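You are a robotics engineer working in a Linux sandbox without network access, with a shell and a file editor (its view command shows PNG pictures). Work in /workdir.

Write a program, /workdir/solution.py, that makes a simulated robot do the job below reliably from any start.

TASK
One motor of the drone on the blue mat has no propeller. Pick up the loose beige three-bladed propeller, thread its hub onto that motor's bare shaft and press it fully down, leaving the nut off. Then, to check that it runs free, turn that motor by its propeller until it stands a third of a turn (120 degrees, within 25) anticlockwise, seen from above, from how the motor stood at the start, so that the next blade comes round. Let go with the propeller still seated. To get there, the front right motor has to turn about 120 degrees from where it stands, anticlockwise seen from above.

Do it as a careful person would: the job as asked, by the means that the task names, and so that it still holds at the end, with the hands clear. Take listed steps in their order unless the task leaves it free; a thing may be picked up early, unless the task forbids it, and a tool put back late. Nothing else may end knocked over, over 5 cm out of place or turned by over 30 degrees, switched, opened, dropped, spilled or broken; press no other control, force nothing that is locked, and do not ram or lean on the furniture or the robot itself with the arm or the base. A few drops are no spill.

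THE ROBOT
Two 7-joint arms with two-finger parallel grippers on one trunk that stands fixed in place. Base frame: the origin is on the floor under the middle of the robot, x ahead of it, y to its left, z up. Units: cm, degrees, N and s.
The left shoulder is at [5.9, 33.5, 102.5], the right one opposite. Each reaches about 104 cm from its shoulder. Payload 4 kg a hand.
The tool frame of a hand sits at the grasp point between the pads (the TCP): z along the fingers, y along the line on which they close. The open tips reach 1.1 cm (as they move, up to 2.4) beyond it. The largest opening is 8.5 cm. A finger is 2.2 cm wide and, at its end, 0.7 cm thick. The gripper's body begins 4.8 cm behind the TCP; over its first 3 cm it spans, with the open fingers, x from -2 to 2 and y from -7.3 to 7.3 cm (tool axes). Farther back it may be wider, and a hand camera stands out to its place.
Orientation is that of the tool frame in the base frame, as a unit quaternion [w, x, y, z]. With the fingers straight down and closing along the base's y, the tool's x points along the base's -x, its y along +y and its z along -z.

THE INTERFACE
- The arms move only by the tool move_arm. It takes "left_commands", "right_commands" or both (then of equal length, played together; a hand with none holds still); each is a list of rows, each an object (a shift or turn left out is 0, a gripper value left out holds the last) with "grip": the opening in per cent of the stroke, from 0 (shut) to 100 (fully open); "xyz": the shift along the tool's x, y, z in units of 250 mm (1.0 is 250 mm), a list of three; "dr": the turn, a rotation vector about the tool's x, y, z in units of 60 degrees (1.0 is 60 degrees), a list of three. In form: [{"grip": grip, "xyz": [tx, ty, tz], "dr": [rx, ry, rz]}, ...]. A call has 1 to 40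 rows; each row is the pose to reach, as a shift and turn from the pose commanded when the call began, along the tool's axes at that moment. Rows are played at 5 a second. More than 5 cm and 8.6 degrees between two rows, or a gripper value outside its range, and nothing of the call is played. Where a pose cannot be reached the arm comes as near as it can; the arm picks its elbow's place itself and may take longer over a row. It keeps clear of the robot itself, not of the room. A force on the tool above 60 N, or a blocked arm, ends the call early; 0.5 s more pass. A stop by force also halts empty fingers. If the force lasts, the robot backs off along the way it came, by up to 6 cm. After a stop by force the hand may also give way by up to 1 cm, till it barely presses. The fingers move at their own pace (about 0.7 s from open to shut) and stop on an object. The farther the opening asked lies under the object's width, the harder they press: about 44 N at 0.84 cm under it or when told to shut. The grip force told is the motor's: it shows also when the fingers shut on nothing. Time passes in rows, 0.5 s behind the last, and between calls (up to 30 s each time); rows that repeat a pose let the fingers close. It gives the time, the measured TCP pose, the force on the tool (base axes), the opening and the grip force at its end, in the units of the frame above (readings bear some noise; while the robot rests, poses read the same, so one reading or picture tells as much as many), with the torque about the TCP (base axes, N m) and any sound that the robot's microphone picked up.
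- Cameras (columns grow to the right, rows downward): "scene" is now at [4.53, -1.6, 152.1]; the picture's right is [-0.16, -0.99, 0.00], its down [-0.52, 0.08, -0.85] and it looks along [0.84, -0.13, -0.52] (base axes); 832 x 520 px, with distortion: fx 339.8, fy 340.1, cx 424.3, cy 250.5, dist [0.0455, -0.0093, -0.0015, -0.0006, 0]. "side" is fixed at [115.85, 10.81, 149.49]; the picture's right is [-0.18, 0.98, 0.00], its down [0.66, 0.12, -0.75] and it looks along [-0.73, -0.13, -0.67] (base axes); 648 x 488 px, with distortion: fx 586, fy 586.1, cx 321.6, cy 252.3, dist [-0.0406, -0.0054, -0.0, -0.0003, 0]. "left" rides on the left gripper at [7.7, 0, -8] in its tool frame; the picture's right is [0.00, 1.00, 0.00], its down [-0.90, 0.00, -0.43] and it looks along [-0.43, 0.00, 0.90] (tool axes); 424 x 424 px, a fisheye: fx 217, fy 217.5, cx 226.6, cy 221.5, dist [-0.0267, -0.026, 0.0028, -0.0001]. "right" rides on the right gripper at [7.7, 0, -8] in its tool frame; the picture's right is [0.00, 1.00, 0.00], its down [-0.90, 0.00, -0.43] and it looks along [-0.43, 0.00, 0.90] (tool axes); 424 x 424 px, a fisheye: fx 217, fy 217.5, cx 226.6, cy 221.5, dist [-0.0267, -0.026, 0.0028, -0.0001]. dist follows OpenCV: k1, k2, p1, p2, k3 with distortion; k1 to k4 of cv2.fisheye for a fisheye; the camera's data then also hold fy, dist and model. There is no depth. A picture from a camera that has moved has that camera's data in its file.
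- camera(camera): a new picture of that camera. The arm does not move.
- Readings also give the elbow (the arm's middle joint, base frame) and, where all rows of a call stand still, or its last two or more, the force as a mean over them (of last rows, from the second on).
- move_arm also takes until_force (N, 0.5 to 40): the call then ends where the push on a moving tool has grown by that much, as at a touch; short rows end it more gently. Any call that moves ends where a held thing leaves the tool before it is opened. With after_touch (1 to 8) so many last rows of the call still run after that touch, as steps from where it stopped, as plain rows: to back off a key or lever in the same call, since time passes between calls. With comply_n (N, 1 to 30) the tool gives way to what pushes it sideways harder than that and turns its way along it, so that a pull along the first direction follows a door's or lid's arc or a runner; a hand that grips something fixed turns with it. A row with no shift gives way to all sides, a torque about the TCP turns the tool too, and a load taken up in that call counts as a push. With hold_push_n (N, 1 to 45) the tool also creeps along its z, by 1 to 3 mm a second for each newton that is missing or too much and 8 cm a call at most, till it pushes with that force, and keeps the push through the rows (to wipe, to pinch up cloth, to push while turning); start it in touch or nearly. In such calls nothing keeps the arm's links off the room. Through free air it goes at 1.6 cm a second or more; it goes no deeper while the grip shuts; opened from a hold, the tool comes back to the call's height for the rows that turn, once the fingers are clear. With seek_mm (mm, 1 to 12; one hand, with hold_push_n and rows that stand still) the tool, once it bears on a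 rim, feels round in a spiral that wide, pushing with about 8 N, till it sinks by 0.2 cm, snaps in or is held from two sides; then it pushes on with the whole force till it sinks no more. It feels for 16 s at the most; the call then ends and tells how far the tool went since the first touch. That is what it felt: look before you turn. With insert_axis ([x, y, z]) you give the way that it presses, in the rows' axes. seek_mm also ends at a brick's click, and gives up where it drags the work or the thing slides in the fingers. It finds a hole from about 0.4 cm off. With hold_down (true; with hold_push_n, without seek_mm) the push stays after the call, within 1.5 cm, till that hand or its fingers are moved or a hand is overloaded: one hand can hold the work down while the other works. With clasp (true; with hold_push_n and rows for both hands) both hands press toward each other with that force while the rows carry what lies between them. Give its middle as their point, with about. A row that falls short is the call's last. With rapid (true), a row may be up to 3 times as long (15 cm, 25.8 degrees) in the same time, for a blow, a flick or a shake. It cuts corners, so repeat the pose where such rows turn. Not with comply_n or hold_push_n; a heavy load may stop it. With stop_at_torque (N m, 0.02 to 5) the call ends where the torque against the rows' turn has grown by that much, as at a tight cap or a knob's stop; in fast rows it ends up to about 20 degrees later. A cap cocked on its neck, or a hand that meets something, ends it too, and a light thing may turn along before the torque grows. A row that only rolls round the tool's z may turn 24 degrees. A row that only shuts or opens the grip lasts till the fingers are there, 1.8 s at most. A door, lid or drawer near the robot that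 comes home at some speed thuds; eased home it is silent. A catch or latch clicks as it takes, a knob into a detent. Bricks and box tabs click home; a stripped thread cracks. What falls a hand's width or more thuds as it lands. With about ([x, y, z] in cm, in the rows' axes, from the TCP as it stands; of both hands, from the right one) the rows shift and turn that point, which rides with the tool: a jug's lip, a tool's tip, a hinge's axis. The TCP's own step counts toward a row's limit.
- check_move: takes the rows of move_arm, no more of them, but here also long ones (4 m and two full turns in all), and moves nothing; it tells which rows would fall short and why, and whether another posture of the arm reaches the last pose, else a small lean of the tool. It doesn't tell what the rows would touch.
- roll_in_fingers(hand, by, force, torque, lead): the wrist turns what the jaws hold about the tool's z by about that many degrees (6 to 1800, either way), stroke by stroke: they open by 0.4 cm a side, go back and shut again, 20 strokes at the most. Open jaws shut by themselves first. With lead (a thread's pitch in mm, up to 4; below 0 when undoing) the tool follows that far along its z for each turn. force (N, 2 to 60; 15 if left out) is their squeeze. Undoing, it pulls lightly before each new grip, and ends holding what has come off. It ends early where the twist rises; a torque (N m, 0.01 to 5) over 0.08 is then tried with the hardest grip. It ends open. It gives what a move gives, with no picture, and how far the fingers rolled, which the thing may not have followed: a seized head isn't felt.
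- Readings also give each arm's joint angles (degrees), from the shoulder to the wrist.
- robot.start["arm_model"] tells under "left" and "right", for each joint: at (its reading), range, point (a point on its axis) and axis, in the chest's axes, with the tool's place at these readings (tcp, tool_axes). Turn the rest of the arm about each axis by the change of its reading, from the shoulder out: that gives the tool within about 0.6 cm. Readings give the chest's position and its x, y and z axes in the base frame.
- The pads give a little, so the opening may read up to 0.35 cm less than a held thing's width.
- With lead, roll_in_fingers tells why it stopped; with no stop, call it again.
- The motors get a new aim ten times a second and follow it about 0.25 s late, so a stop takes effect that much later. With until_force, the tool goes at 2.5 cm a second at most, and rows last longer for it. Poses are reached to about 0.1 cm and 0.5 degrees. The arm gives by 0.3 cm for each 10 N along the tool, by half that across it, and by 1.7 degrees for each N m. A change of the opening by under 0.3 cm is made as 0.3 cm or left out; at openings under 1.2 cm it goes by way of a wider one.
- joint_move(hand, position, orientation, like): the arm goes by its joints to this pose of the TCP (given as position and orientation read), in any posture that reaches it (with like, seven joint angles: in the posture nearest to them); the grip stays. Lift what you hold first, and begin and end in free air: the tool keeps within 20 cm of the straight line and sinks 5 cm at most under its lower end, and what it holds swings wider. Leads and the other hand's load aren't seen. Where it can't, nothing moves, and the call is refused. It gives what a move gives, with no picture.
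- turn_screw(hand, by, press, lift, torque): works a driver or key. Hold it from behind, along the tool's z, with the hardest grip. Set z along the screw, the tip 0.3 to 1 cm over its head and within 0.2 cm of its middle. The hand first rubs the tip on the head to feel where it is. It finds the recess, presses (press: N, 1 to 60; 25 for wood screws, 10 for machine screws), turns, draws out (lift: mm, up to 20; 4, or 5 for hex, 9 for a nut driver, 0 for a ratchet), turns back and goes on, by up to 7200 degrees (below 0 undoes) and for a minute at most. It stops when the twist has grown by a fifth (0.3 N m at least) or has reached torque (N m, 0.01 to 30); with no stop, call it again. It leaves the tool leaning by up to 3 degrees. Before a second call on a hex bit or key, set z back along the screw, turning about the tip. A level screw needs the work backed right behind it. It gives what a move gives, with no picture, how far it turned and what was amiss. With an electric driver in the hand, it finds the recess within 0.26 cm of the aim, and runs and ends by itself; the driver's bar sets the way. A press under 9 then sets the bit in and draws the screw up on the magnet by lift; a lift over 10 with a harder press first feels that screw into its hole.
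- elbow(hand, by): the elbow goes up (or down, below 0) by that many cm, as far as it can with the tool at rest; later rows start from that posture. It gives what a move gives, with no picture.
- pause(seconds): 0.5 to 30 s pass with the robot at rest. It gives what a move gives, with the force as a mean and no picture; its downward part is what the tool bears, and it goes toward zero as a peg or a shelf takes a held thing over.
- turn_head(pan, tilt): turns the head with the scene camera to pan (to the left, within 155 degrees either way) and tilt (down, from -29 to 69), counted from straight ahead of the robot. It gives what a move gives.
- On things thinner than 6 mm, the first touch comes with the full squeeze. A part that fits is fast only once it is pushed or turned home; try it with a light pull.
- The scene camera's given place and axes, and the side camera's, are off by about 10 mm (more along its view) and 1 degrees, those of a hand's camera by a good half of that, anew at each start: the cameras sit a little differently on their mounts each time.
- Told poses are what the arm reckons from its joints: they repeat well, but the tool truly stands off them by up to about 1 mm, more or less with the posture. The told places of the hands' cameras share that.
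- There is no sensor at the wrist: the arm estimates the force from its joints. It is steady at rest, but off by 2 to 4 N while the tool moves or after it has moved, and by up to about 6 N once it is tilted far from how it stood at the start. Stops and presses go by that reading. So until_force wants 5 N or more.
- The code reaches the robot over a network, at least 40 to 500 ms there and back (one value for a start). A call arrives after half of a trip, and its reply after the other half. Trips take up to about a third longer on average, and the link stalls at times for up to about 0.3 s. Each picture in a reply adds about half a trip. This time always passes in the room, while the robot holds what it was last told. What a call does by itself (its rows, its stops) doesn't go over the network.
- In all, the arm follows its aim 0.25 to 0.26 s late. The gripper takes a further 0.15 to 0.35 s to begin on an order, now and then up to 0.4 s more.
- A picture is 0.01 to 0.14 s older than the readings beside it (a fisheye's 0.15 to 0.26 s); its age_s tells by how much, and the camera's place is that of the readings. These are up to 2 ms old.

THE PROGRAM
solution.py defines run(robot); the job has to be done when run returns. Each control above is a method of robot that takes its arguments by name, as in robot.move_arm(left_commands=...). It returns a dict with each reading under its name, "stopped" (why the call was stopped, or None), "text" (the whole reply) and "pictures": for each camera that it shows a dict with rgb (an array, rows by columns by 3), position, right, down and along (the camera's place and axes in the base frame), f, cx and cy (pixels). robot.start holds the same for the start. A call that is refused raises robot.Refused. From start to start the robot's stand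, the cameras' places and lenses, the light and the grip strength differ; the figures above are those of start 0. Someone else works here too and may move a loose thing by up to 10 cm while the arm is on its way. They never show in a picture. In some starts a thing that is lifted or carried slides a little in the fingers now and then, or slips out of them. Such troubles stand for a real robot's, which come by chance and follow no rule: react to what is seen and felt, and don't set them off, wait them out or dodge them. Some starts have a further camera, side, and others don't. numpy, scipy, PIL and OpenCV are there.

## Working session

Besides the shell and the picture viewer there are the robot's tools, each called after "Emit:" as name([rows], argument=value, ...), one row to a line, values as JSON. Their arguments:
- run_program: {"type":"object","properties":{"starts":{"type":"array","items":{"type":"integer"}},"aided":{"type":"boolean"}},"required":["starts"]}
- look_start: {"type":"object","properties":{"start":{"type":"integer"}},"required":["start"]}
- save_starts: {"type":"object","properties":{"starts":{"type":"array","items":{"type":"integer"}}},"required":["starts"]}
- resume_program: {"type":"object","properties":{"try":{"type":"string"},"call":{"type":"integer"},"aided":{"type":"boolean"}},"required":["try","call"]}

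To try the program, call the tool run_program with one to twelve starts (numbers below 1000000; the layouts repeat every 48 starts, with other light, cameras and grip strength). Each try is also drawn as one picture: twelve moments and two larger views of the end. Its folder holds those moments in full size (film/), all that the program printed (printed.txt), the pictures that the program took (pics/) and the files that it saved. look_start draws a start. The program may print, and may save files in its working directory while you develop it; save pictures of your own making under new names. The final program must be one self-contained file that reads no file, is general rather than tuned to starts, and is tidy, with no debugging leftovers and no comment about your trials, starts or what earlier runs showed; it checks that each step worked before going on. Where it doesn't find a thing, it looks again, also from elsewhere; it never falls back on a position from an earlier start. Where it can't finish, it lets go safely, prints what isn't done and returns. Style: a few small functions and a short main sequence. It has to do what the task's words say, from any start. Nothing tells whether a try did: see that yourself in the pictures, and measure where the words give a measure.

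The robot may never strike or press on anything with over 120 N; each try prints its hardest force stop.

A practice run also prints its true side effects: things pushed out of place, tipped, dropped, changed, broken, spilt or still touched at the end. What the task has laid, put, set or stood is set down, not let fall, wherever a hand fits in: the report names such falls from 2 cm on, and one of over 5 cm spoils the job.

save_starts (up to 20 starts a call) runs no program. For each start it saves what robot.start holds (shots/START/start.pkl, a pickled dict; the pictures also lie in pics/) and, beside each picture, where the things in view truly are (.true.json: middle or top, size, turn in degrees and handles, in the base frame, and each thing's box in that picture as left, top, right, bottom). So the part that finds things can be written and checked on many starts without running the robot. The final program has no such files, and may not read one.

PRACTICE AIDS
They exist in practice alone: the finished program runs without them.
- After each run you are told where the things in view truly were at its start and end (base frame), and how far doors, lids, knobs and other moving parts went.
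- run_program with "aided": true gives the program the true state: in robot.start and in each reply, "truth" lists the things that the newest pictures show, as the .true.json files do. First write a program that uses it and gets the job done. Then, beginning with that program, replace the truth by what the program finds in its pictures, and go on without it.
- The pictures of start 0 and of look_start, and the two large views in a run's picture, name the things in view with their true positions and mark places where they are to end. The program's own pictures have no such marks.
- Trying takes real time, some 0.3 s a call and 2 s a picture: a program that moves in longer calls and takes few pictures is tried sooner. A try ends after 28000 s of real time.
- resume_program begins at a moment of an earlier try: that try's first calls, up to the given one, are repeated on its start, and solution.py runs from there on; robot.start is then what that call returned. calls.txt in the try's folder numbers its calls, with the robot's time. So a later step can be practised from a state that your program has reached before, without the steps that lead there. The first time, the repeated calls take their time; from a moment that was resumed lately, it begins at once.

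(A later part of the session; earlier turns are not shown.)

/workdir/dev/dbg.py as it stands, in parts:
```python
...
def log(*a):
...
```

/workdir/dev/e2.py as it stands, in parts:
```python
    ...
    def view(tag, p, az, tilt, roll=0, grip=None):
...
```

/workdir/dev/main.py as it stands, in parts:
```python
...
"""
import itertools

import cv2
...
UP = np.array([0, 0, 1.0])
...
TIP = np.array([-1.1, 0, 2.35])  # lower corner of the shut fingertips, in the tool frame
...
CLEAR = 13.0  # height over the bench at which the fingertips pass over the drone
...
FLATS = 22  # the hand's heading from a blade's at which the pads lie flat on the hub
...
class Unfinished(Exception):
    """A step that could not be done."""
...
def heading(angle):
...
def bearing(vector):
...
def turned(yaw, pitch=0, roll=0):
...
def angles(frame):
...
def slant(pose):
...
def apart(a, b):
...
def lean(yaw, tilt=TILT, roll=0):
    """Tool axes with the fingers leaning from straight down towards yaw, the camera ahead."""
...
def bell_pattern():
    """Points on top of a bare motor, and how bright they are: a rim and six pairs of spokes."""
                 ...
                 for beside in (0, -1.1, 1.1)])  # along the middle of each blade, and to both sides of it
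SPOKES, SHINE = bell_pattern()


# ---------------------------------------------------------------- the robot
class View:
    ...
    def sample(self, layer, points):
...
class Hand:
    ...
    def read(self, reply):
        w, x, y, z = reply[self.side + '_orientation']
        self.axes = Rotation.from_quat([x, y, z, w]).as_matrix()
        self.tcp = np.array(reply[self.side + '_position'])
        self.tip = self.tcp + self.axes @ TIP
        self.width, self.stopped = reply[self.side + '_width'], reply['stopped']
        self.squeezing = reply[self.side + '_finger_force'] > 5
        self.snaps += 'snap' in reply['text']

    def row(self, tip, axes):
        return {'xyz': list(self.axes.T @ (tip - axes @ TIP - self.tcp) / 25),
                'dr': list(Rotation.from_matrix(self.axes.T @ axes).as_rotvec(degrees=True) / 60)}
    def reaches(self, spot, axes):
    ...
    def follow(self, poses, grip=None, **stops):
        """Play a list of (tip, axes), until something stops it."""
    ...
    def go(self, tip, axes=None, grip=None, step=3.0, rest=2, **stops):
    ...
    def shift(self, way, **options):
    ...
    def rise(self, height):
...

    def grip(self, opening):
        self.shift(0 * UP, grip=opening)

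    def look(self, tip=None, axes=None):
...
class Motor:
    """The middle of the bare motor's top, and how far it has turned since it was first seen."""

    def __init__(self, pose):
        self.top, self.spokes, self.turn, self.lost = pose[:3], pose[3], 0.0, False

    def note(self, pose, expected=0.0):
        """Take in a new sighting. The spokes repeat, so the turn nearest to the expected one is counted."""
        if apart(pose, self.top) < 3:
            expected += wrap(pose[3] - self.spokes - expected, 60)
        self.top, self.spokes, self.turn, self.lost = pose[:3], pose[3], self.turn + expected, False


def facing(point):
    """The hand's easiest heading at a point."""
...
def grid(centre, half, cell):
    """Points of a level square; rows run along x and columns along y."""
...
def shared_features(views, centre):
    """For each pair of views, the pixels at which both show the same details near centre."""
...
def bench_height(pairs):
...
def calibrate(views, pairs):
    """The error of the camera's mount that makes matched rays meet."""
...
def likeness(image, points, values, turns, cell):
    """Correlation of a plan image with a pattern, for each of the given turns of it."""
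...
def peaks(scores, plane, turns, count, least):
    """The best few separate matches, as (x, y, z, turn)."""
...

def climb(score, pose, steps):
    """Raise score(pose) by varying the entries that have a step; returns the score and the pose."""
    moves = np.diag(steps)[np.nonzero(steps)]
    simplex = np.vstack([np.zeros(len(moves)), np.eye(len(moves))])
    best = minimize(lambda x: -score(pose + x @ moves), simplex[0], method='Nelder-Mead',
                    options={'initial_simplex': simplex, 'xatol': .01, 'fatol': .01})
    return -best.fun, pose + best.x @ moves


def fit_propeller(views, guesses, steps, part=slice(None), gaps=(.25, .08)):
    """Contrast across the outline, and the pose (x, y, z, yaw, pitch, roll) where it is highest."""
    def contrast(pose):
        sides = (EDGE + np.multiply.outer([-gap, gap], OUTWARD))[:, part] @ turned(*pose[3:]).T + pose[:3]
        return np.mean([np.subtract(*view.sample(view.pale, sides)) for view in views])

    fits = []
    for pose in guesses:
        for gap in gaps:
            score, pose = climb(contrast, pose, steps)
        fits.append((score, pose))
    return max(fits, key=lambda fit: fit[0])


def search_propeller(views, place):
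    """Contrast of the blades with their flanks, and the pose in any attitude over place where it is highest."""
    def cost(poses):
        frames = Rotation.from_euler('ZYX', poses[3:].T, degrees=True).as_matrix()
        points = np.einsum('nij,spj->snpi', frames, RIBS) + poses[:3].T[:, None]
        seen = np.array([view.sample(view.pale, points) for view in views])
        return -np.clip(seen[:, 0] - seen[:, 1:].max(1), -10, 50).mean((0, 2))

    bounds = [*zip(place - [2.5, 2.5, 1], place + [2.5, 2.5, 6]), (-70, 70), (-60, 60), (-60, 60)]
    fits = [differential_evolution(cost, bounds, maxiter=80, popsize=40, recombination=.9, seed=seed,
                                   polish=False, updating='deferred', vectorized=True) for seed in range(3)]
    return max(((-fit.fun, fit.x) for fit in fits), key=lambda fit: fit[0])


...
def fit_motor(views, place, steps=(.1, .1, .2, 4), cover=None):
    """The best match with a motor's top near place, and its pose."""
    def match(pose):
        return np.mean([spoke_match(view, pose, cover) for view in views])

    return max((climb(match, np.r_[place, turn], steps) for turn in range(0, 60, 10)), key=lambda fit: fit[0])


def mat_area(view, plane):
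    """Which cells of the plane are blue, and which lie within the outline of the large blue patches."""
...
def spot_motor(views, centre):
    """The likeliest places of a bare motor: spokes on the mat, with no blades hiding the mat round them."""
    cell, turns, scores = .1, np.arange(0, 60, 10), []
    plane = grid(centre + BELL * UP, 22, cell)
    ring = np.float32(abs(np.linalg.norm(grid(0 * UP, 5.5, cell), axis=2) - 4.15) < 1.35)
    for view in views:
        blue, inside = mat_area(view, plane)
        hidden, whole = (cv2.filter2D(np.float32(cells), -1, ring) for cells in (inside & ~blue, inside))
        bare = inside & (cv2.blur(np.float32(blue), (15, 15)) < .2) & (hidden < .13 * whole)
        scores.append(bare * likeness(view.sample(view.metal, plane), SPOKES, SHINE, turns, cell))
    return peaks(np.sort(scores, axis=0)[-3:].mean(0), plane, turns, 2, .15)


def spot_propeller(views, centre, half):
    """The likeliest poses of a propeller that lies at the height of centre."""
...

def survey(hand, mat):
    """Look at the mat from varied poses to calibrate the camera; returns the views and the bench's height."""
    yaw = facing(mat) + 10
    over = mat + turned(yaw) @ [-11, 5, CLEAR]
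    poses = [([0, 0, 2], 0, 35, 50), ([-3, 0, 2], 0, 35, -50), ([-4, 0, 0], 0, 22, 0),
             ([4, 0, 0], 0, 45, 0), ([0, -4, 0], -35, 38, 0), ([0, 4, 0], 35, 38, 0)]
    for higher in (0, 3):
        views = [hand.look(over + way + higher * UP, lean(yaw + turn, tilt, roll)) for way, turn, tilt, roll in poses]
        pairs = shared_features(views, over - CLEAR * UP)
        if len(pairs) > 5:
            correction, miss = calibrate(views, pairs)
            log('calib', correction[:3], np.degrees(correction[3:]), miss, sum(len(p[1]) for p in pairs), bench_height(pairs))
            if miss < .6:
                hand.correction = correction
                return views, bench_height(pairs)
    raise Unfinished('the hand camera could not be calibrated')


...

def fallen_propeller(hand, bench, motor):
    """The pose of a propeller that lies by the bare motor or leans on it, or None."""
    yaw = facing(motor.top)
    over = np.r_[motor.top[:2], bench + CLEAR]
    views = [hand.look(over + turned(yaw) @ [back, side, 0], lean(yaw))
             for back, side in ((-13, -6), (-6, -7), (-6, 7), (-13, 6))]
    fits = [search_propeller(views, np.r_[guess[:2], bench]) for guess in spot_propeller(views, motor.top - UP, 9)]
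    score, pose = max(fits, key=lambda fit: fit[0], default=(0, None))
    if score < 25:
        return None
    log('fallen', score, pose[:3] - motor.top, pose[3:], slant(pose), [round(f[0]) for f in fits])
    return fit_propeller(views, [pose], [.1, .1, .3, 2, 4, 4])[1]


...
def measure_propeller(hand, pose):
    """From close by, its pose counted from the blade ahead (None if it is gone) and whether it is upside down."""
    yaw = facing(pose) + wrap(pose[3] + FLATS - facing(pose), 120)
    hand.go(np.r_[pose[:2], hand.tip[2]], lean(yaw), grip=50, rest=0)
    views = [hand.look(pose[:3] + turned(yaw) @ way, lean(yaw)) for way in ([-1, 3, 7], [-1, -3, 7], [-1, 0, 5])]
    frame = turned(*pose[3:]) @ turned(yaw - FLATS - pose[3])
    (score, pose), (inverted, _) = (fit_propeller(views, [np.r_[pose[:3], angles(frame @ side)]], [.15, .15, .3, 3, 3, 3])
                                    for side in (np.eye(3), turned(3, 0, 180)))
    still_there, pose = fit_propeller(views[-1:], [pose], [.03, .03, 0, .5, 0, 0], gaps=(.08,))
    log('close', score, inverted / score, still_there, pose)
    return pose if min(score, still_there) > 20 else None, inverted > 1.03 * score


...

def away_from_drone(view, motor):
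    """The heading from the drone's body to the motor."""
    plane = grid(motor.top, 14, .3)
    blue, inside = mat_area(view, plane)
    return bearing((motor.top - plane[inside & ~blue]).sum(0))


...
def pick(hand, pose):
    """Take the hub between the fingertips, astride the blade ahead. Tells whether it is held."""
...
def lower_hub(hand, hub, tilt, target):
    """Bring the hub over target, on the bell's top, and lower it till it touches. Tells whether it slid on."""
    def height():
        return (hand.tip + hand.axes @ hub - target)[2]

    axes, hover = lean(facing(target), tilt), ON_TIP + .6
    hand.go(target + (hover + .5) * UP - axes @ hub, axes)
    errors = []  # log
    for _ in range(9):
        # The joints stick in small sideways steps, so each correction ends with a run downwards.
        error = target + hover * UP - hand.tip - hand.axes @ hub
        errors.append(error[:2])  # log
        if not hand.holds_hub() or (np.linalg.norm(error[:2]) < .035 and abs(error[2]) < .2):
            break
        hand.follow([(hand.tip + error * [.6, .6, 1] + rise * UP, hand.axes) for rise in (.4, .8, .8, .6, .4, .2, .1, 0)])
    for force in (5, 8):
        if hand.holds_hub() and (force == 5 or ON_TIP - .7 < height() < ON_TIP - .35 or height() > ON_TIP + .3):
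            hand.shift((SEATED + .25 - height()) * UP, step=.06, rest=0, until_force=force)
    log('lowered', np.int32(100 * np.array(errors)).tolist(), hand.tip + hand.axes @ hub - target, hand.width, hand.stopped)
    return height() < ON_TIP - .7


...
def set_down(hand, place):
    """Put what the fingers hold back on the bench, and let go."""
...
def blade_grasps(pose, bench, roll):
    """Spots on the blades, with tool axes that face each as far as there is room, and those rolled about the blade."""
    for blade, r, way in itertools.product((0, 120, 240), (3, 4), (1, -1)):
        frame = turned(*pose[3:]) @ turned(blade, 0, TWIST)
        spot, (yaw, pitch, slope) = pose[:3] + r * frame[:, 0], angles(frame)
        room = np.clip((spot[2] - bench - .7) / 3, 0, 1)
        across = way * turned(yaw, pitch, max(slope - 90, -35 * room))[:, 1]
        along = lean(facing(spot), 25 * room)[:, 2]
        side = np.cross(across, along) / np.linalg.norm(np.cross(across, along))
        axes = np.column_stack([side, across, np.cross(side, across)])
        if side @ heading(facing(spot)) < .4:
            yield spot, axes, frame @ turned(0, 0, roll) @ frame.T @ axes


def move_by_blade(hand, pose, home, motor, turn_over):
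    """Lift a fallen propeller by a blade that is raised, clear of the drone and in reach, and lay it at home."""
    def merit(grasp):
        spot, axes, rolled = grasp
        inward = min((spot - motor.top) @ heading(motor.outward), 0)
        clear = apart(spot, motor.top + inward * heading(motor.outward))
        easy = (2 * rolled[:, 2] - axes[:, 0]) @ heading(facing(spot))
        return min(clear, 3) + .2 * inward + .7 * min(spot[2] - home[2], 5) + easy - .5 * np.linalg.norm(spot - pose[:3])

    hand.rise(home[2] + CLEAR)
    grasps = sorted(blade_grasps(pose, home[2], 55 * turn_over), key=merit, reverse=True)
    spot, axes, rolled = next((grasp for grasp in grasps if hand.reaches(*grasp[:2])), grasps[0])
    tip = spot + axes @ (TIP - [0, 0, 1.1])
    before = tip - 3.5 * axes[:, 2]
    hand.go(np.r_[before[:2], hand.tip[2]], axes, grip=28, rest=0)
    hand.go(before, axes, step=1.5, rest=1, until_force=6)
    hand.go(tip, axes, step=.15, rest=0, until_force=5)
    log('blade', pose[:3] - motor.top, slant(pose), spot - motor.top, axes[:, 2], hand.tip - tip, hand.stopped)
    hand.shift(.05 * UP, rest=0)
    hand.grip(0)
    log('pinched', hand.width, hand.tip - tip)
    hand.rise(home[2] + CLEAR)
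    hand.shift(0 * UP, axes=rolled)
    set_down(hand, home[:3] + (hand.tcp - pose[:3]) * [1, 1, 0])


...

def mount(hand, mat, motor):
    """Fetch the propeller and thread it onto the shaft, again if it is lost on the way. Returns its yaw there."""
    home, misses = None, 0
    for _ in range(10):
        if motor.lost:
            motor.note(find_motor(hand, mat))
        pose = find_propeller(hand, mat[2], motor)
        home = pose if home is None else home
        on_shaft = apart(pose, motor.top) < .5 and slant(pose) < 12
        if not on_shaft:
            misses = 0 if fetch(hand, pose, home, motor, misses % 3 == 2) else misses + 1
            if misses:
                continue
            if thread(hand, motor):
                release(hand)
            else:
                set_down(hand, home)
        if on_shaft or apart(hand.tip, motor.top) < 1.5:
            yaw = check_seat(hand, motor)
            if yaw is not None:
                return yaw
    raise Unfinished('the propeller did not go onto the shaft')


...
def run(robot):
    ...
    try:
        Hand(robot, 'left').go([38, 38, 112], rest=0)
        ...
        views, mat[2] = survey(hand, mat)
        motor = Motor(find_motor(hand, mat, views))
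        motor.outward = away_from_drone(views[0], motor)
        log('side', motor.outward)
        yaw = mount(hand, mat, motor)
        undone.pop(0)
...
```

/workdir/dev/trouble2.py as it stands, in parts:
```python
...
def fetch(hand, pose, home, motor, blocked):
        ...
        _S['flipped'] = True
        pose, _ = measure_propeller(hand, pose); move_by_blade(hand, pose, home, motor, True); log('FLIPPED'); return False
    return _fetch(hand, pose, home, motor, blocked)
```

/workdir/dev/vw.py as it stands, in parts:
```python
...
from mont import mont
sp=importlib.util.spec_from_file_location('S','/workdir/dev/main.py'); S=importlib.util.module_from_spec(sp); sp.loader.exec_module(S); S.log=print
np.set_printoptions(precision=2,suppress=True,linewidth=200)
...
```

View /tmp/m.png

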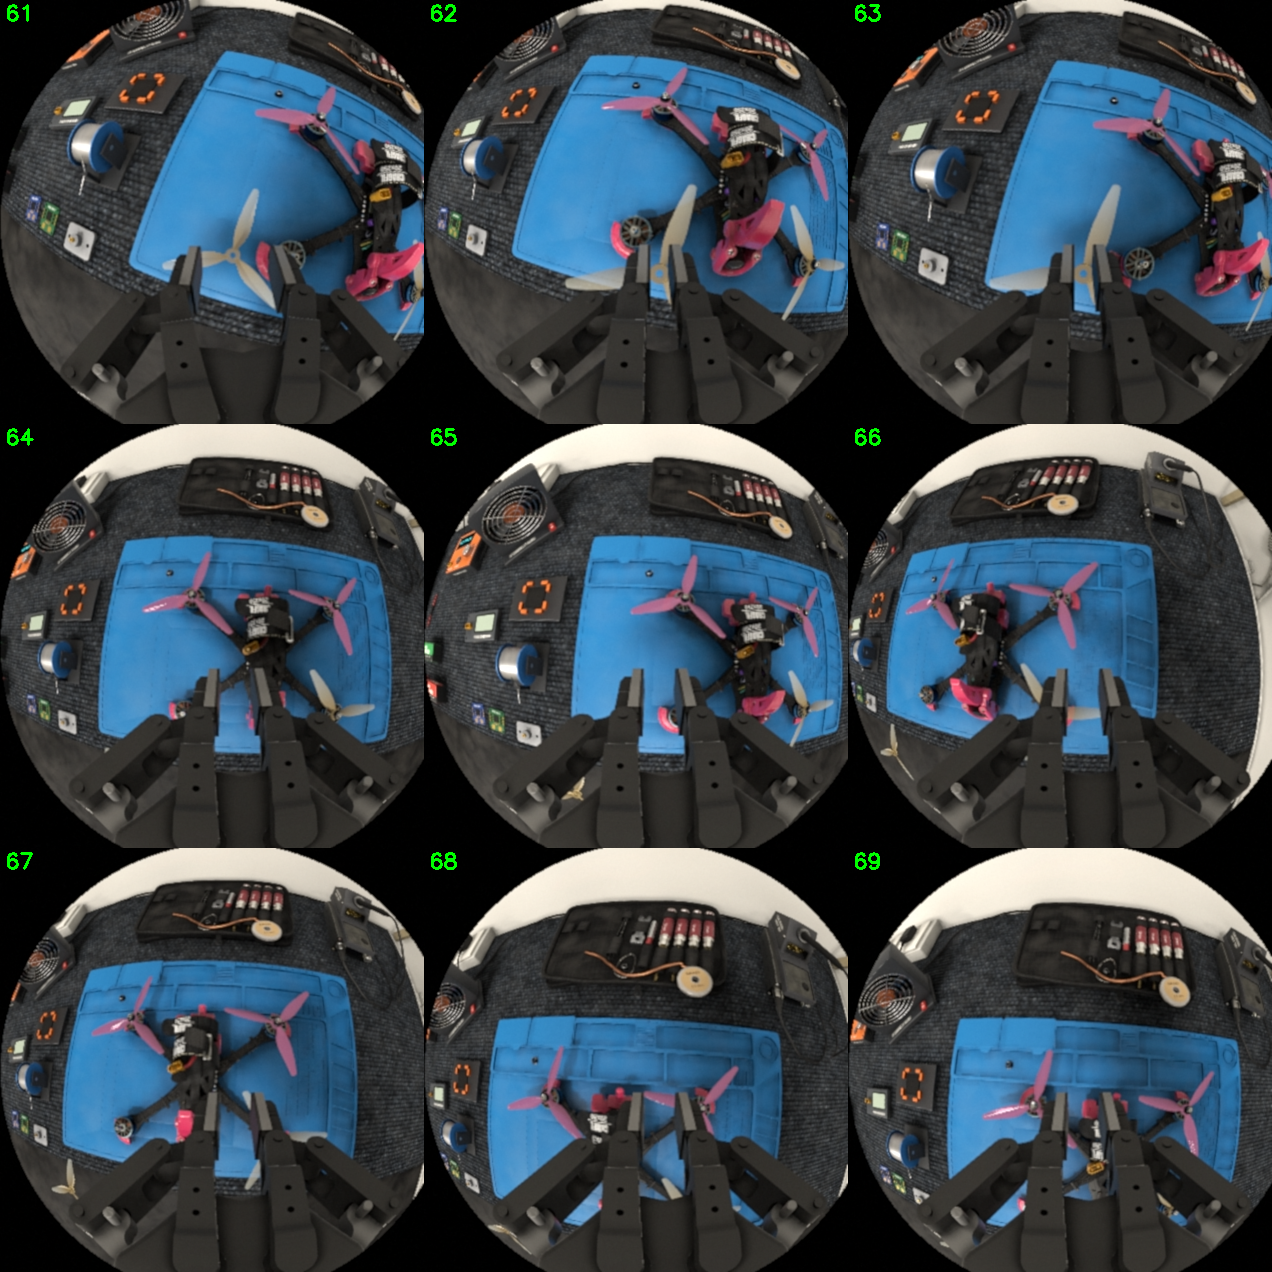

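```bash
cd /workdir; cp dev/main.py dev/main_030.py; python3 - <<'EOF'
import re
s=open('dev/main.py').read()
def rep(a,b):
    global s
    assert s.count(a)==1,(s.count(a),a)
    s=s.replace(a,b)
rep("import itertools\n","import contextlib\nimport itertools\n")
# posture
rep("""        self.snaps += 'snap' in reply['text']
""","""        self.snaps += 'snap' in reply['text']
        self.posture = {'position': list(self.tcp), 'orientation': [w, x, y, z],
                        'like': list(reply[self.side + '_joint angles'])}
""")
rep("""    def grip(self, opening):
""","""    def return_to(self, posture):
        with contextlib.suppress(self.robot.Refused):
            self.read(self.robot.joint_move(hand=self.side, **posture))

    def grip(self, opening):
""")
rep('''    """The middle of the bare motor's top, and how far it has turned since it was first seen."""

    def __init__(self, pose):
        self.top, self.spokes, self.turn, self.lost = pose[:3], pose[3], 0.0, False
''','''    """The middle of the bare motor's top, its heading from the drone, and its turn since it was first seen."""

    def __init__(self, pose, outward):
        self.top, self.spokes, self.outward, self.turn, self.lost = pose[:3], pose[3], outward, 0.0, False
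''')
# survey / find_motor
a=s.index("def survey(hand, mat):"); b=s.index("def fallen_propeller(")
s=s[:a]+'''def look_round(hand, centre):
    """Views of the bench round centre, from varied poses."""
    yaw = facing(centre) + 10
    over = centre + turned(yaw) @ [-11, 5, CLEAR]
    poses = [([0, 0, 2], 0, 35, 50), ([-3, 0, 2], 0, 35, -50), ([-4, 0, 0], 0, 22, 0),
             ([4, 0, 0], 0, 45, 0), ([0, -4, 0], -35, 38, 0), ([0, 4, 0], 35, 38, 0)]
    hand.rise(over[2])
    hand.grip(100)
    return [hand.look(over + way, lean(yaw + turn, tilt, roll)) for way, turn, tilt, roll in poses]


def survey(hand, mat):
    """Calibrate the camera over the mat; returns the views and the bench's height."""
    for aside in ([0, 0, 0], [-3, 3, 3]):
        views = look_round(hand, mat + aside)
        pairs = shared_features(views, mat + turned(facing(mat) + 10) @ [-11, 5, 0])
        if len(pairs) > 5:
            correction, miss = calibrate(views, pairs)
            log('calib', correction[:3], np.degrees(correction[3:]), miss, sum(len(p[1]) for p in pairs), bench_height(pairs))
            if miss < .6:
                hand.correction = correction
                return views, bench_height(pairs)
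    raise Unfinished('the hand camera could not be calibrated')


def measure_motor(hand, place):
    """The bare motor's pose (or None) from two close views, between the blades of a held propeller."""
    yaw, plane = facing(place), grid(place, 3, .1)
    views = [hand.look(place + 3.5 * UP - 4.2 * heading(yaw - FLATS + gap), lean(yaw)) for gap in (60, -60)]
    scores = np.mean([likeness(view.sample(view.metal, plane), SPOKES, SHINE, SPOKE_TURNS, .1) for view in views], 0)
    guesses = [place, *peaks(scores, plane, SPOKE_TURNS, 1, .2)]
    score, pose = best_of(fit_motor(views, guess[:3]) for guess in guesses)
    log('motor', score, pose)
    return pose if score > .45 else None, views[-1]


def find_motor(hand, mat, views=()):
    """The pose of the bare motor, confirmed from close by."""
    for aside in ([0, 0, 0], [-4, 3, 0], [0, -14, 0], [9, 0, 0]):
        for guess in spot_motor(views or look_round(hand, mat + aside), mat):
            hand.rise(mat[2] + CLEAR)
            hand.go(np.r_[guess[:2], mat[2] + CLEAR], lean(facing(guess)), grip=20, rest=0)
            hand.go(guess[:3] + 4 * UP, step=1.5, rest=0)
            pose, _ = measure_motor(hand, guess[:3])
            if pose is not None:
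                return pose
        views = ()
    raise Unfinished('the bare motor was not found')


'''+s[b:]
rep("SPOKES, SHINE = bell_pattern()\n","SPOKES, SHINE = bell_pattern()\nSPOKE_TURNS = np.arange(0, 60, 10)\n")
rep('''def climb(score, pose, steps):''','''def best_of(fits):
    """The (score, pose) with the highest score."""
    return max(fits, key=lambda fit: fit[0], default=(0, None))


def climb(score, pose, steps):''')
rep("    return max(fits, key=lambda fit: fit[0])\n","    return best_of(fits)\n")
rep("    return max(((-fit.fun, fit.x) for fit in fits), key=lambda fit: fit[0])\n","    return best_of((-fit.fun, fit.x) for fit in fits)\n")
rep("    return max((climb(match, np.r_[place, turn], steps) for turn in range(0, 60, 10)), key=lambda fit: fit[0])\n","    return best_of(climb(match, np.r_[place, turn], steps) for turn in SPOKE_TURNS)\n")
rep("    cell, turns, scores = .1, np.arange(0, 60, 10), []\n","    cell, scores = .1, []\n")
rep("SPOKES, SHINE, turns, cell))\n    return peaks(np.sort(scores, axis=0)[-3:].mean(0), plane, turns, 2, .15)","SPOKES, SHINE, SPOKE_TURNS, cell))\n    return peaks(np.sort(scores, axis=0)[-3:].mean(0), plane, SPOKE_TURNS, 2, .15)")
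rep("""    fits = [search_propeller(views, np.r_[guess[:2], bench]) for guess in spot_propeller(views, motor.top - UP, 9)]
    score, pose = max(fits, key=lambda fit: fit[0], default=(0, None))
""","""    guesses = spot_propeller(views, motor.top - UP, 9)
    score, pose = best_of(search_propeller(views, np.r_[guess[:2], bench]) for guess in guesses)
""")
rep(", slant(pose), [round(f[0]) for f in fits])",", slant(pose))")
rep("""    (score, pose), (inverted, _) = (fit_propeller(views, [np.r_[pose[:3], angles(frame @ side)]], [.15, .15, .3, 3, 3, 3])
                                    for side in (np.eye(3), turned(3, 0, 180)))
""","""    guesses = [np.r_[pose[:3], angles(frame @ side)] for side in (np.eye(3), turned(3, 0, 180))]
    (score, pose), (inverted, _) = (fit_propeller(views, [guess], [.15, .15, .3, 3, 3, 3]) for guess in guesses)
""")
rep('''def away_from_drone(view, motor):
    """The heading from the drone's body to the motor."""
    plane = grid(motor.top, 14, .3)
    blue, inside = mat_area(view, plane)
    return bearing((motor.top - plane[inside & ~blue]).sum(0))
''','''def away_from_drone(view, place):
    """The heading from the drone's body to a place by it."""
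    plane = grid(place, 14, .3)
    blue, inside = mat_area(view, plane)
    return bearing((place - plane[inside & ~blue]).sum(0))
''')
rep("""        motor = Motor(find_motor(hand, mat, views))
        motor.outward = away_from_drone(views[0], motor)
""","""        pose = find_motor(hand, mat, views)
        motor = Motor(pose, away_from_drone(views[0], pose[:3]))
""")
rep("""        hand.follow([(hand.tip + error * [.6, .6, 1] + rise * UP, hand.axes) for rise in (.4, .8, .8, .6, .4, .2, .1, 0)])
""","""        aim = hand.tip + error * [.6, .6, 1]
        hand.follow([(aim + rise * UP, hand.axes) for rise in (.4, .8, .8, .6, .4, .2, .1, 0)])
""")
rep("        along = lean(facing(spot), 25 * room)[:, 2]\n","        along = lean(facing(spot), 15 + 10 * room)[:, 2]\n")
a=s.index("def move_by_blade("); b=s.index("def mount(")
s=s[:a]+'''def choose_blade(hand, pose, bench, motor, roll, misses):
    """A grasp on a blade that is raised, clear of the drone and in reach; the next best after each miss."""
    def merit(grasp):
        spot, axes, rolled = grasp
        inward = min((spot - motor.top) @ heading(motor.outward), 0)
        clear = min(apart(spot, motor.top + inward * heading(motor.outward)), 4) + .2 * inward
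        easy = (2 * rolled[:, 2] - axes[:, 0]) @ heading(facing(spot))
        return clear + easy + 1.2 * min(spot[2] - bench, 4) - np.linalg.norm(spot - pose[:3])

    grasps = sorted(blade_grasps(pose, bench, roll), key=merit, reverse=True)
    grasps = [grasp for grasp in grasps if hand.reaches(*grasp[:2])] or grasps
    return grasps[misses % min(len(grasps), 3)]


def move_by_blade(hand, pose, home, spot, axes, rolled):
    """Lift a fallen propeller by a spot on a blade, roll the hand and lay it down at home."""
    tip = spot + axes @ (TIP - [0, 0, 1.1])
    before = tip - 3.5 * axes[:, 2]
    hand.rise(home[2] + CLEAR)
    hand.go(np.r_[before[:2], home[2] + CLEAR + 4], lean(facing(spot)), grip=28)
    posture = hand.posture
    hand.go(before + 4 * UP, axes, step=1.5, rest=1, until_force=10)
    hand.go(before, axes, step=.8, rest=1, until_force=6)
    hand.go(tip, axes, step=.15, rest=0, until_force=5)
    log('blade', slant(pose), spot - pose[:3], axes[:, 2], hand.tip - tip, hand.stopped)
    hand.shift(.05 * UP, rest=0)
    hand.grip(0)
    log('pinched', hand.width, hand.tip - tip)
    hand.rise(home[2] + 10)
    hand.go(hand.tip + (home[:3] - pose[:3]) * [1, 1, 0], rolled)
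    set_down(hand, np.r_[hand.tip[:2], home[2]])
    hand.rise(home[2] + CLEAR + 4)
    hand.return_to(posture)


def fetch(hand, pose, home, motor, misses):
    """Take the propeller by its hub if it lies fit for that, else lay it out afresh. Tells whether it is held."""
    inverted = False
    if slant(pose) < 15:
        pose, inverted = measure_propeller(hand, pose)
    if pose is None:
        return False
    if slant(pose) > 15 or inverted or apart(pose, motor.top) < (8 if misses % 3 == 2 else 4.5):
        move_by_blade(hand, pose, home, *choose_blade(hand, pose, home[2], motor, 55 * inverted, misses))
    elif pick(hand, pose):
        return True
    else:
        set_down(hand, home)
    return False


'''+s[b:]
rep("fetch(hand, pose, home, motor, misses % 3 == 2)","fetch(hand, pose, home, motor, misses)")
open('dev/main.py','w').write(s)
t=open('dev/trouble2.py').read()
t=t.replace("move_by_blade(hand, pose, home, motor, True)","move_by_blade(hand, pose, home, *choose_blade(hand, pose, home[2], motor, 55, 0))")
open('dev/trouble2.py','w').write(t)
EOF
cat > dev/final.sh <<'EOF'
#!/bin/bash
# strip the logging and write the deliverable
grep -v '^\s*log(\|# log$' /workdir/dev/main.py > /workdir/solution.py
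python3 -m py_compile /workdir/solution.py && awk 'length > 120 {print FILENAME": "FNR": "length}' /workdir/solution.py; wc -l /workdir/solution.py
EOF
chmod +x dev/final.sh; dev/final.sh; cat dev/main.py dev/dbg.py > solution.py
```

```text
756 /workdir/solution.py
```

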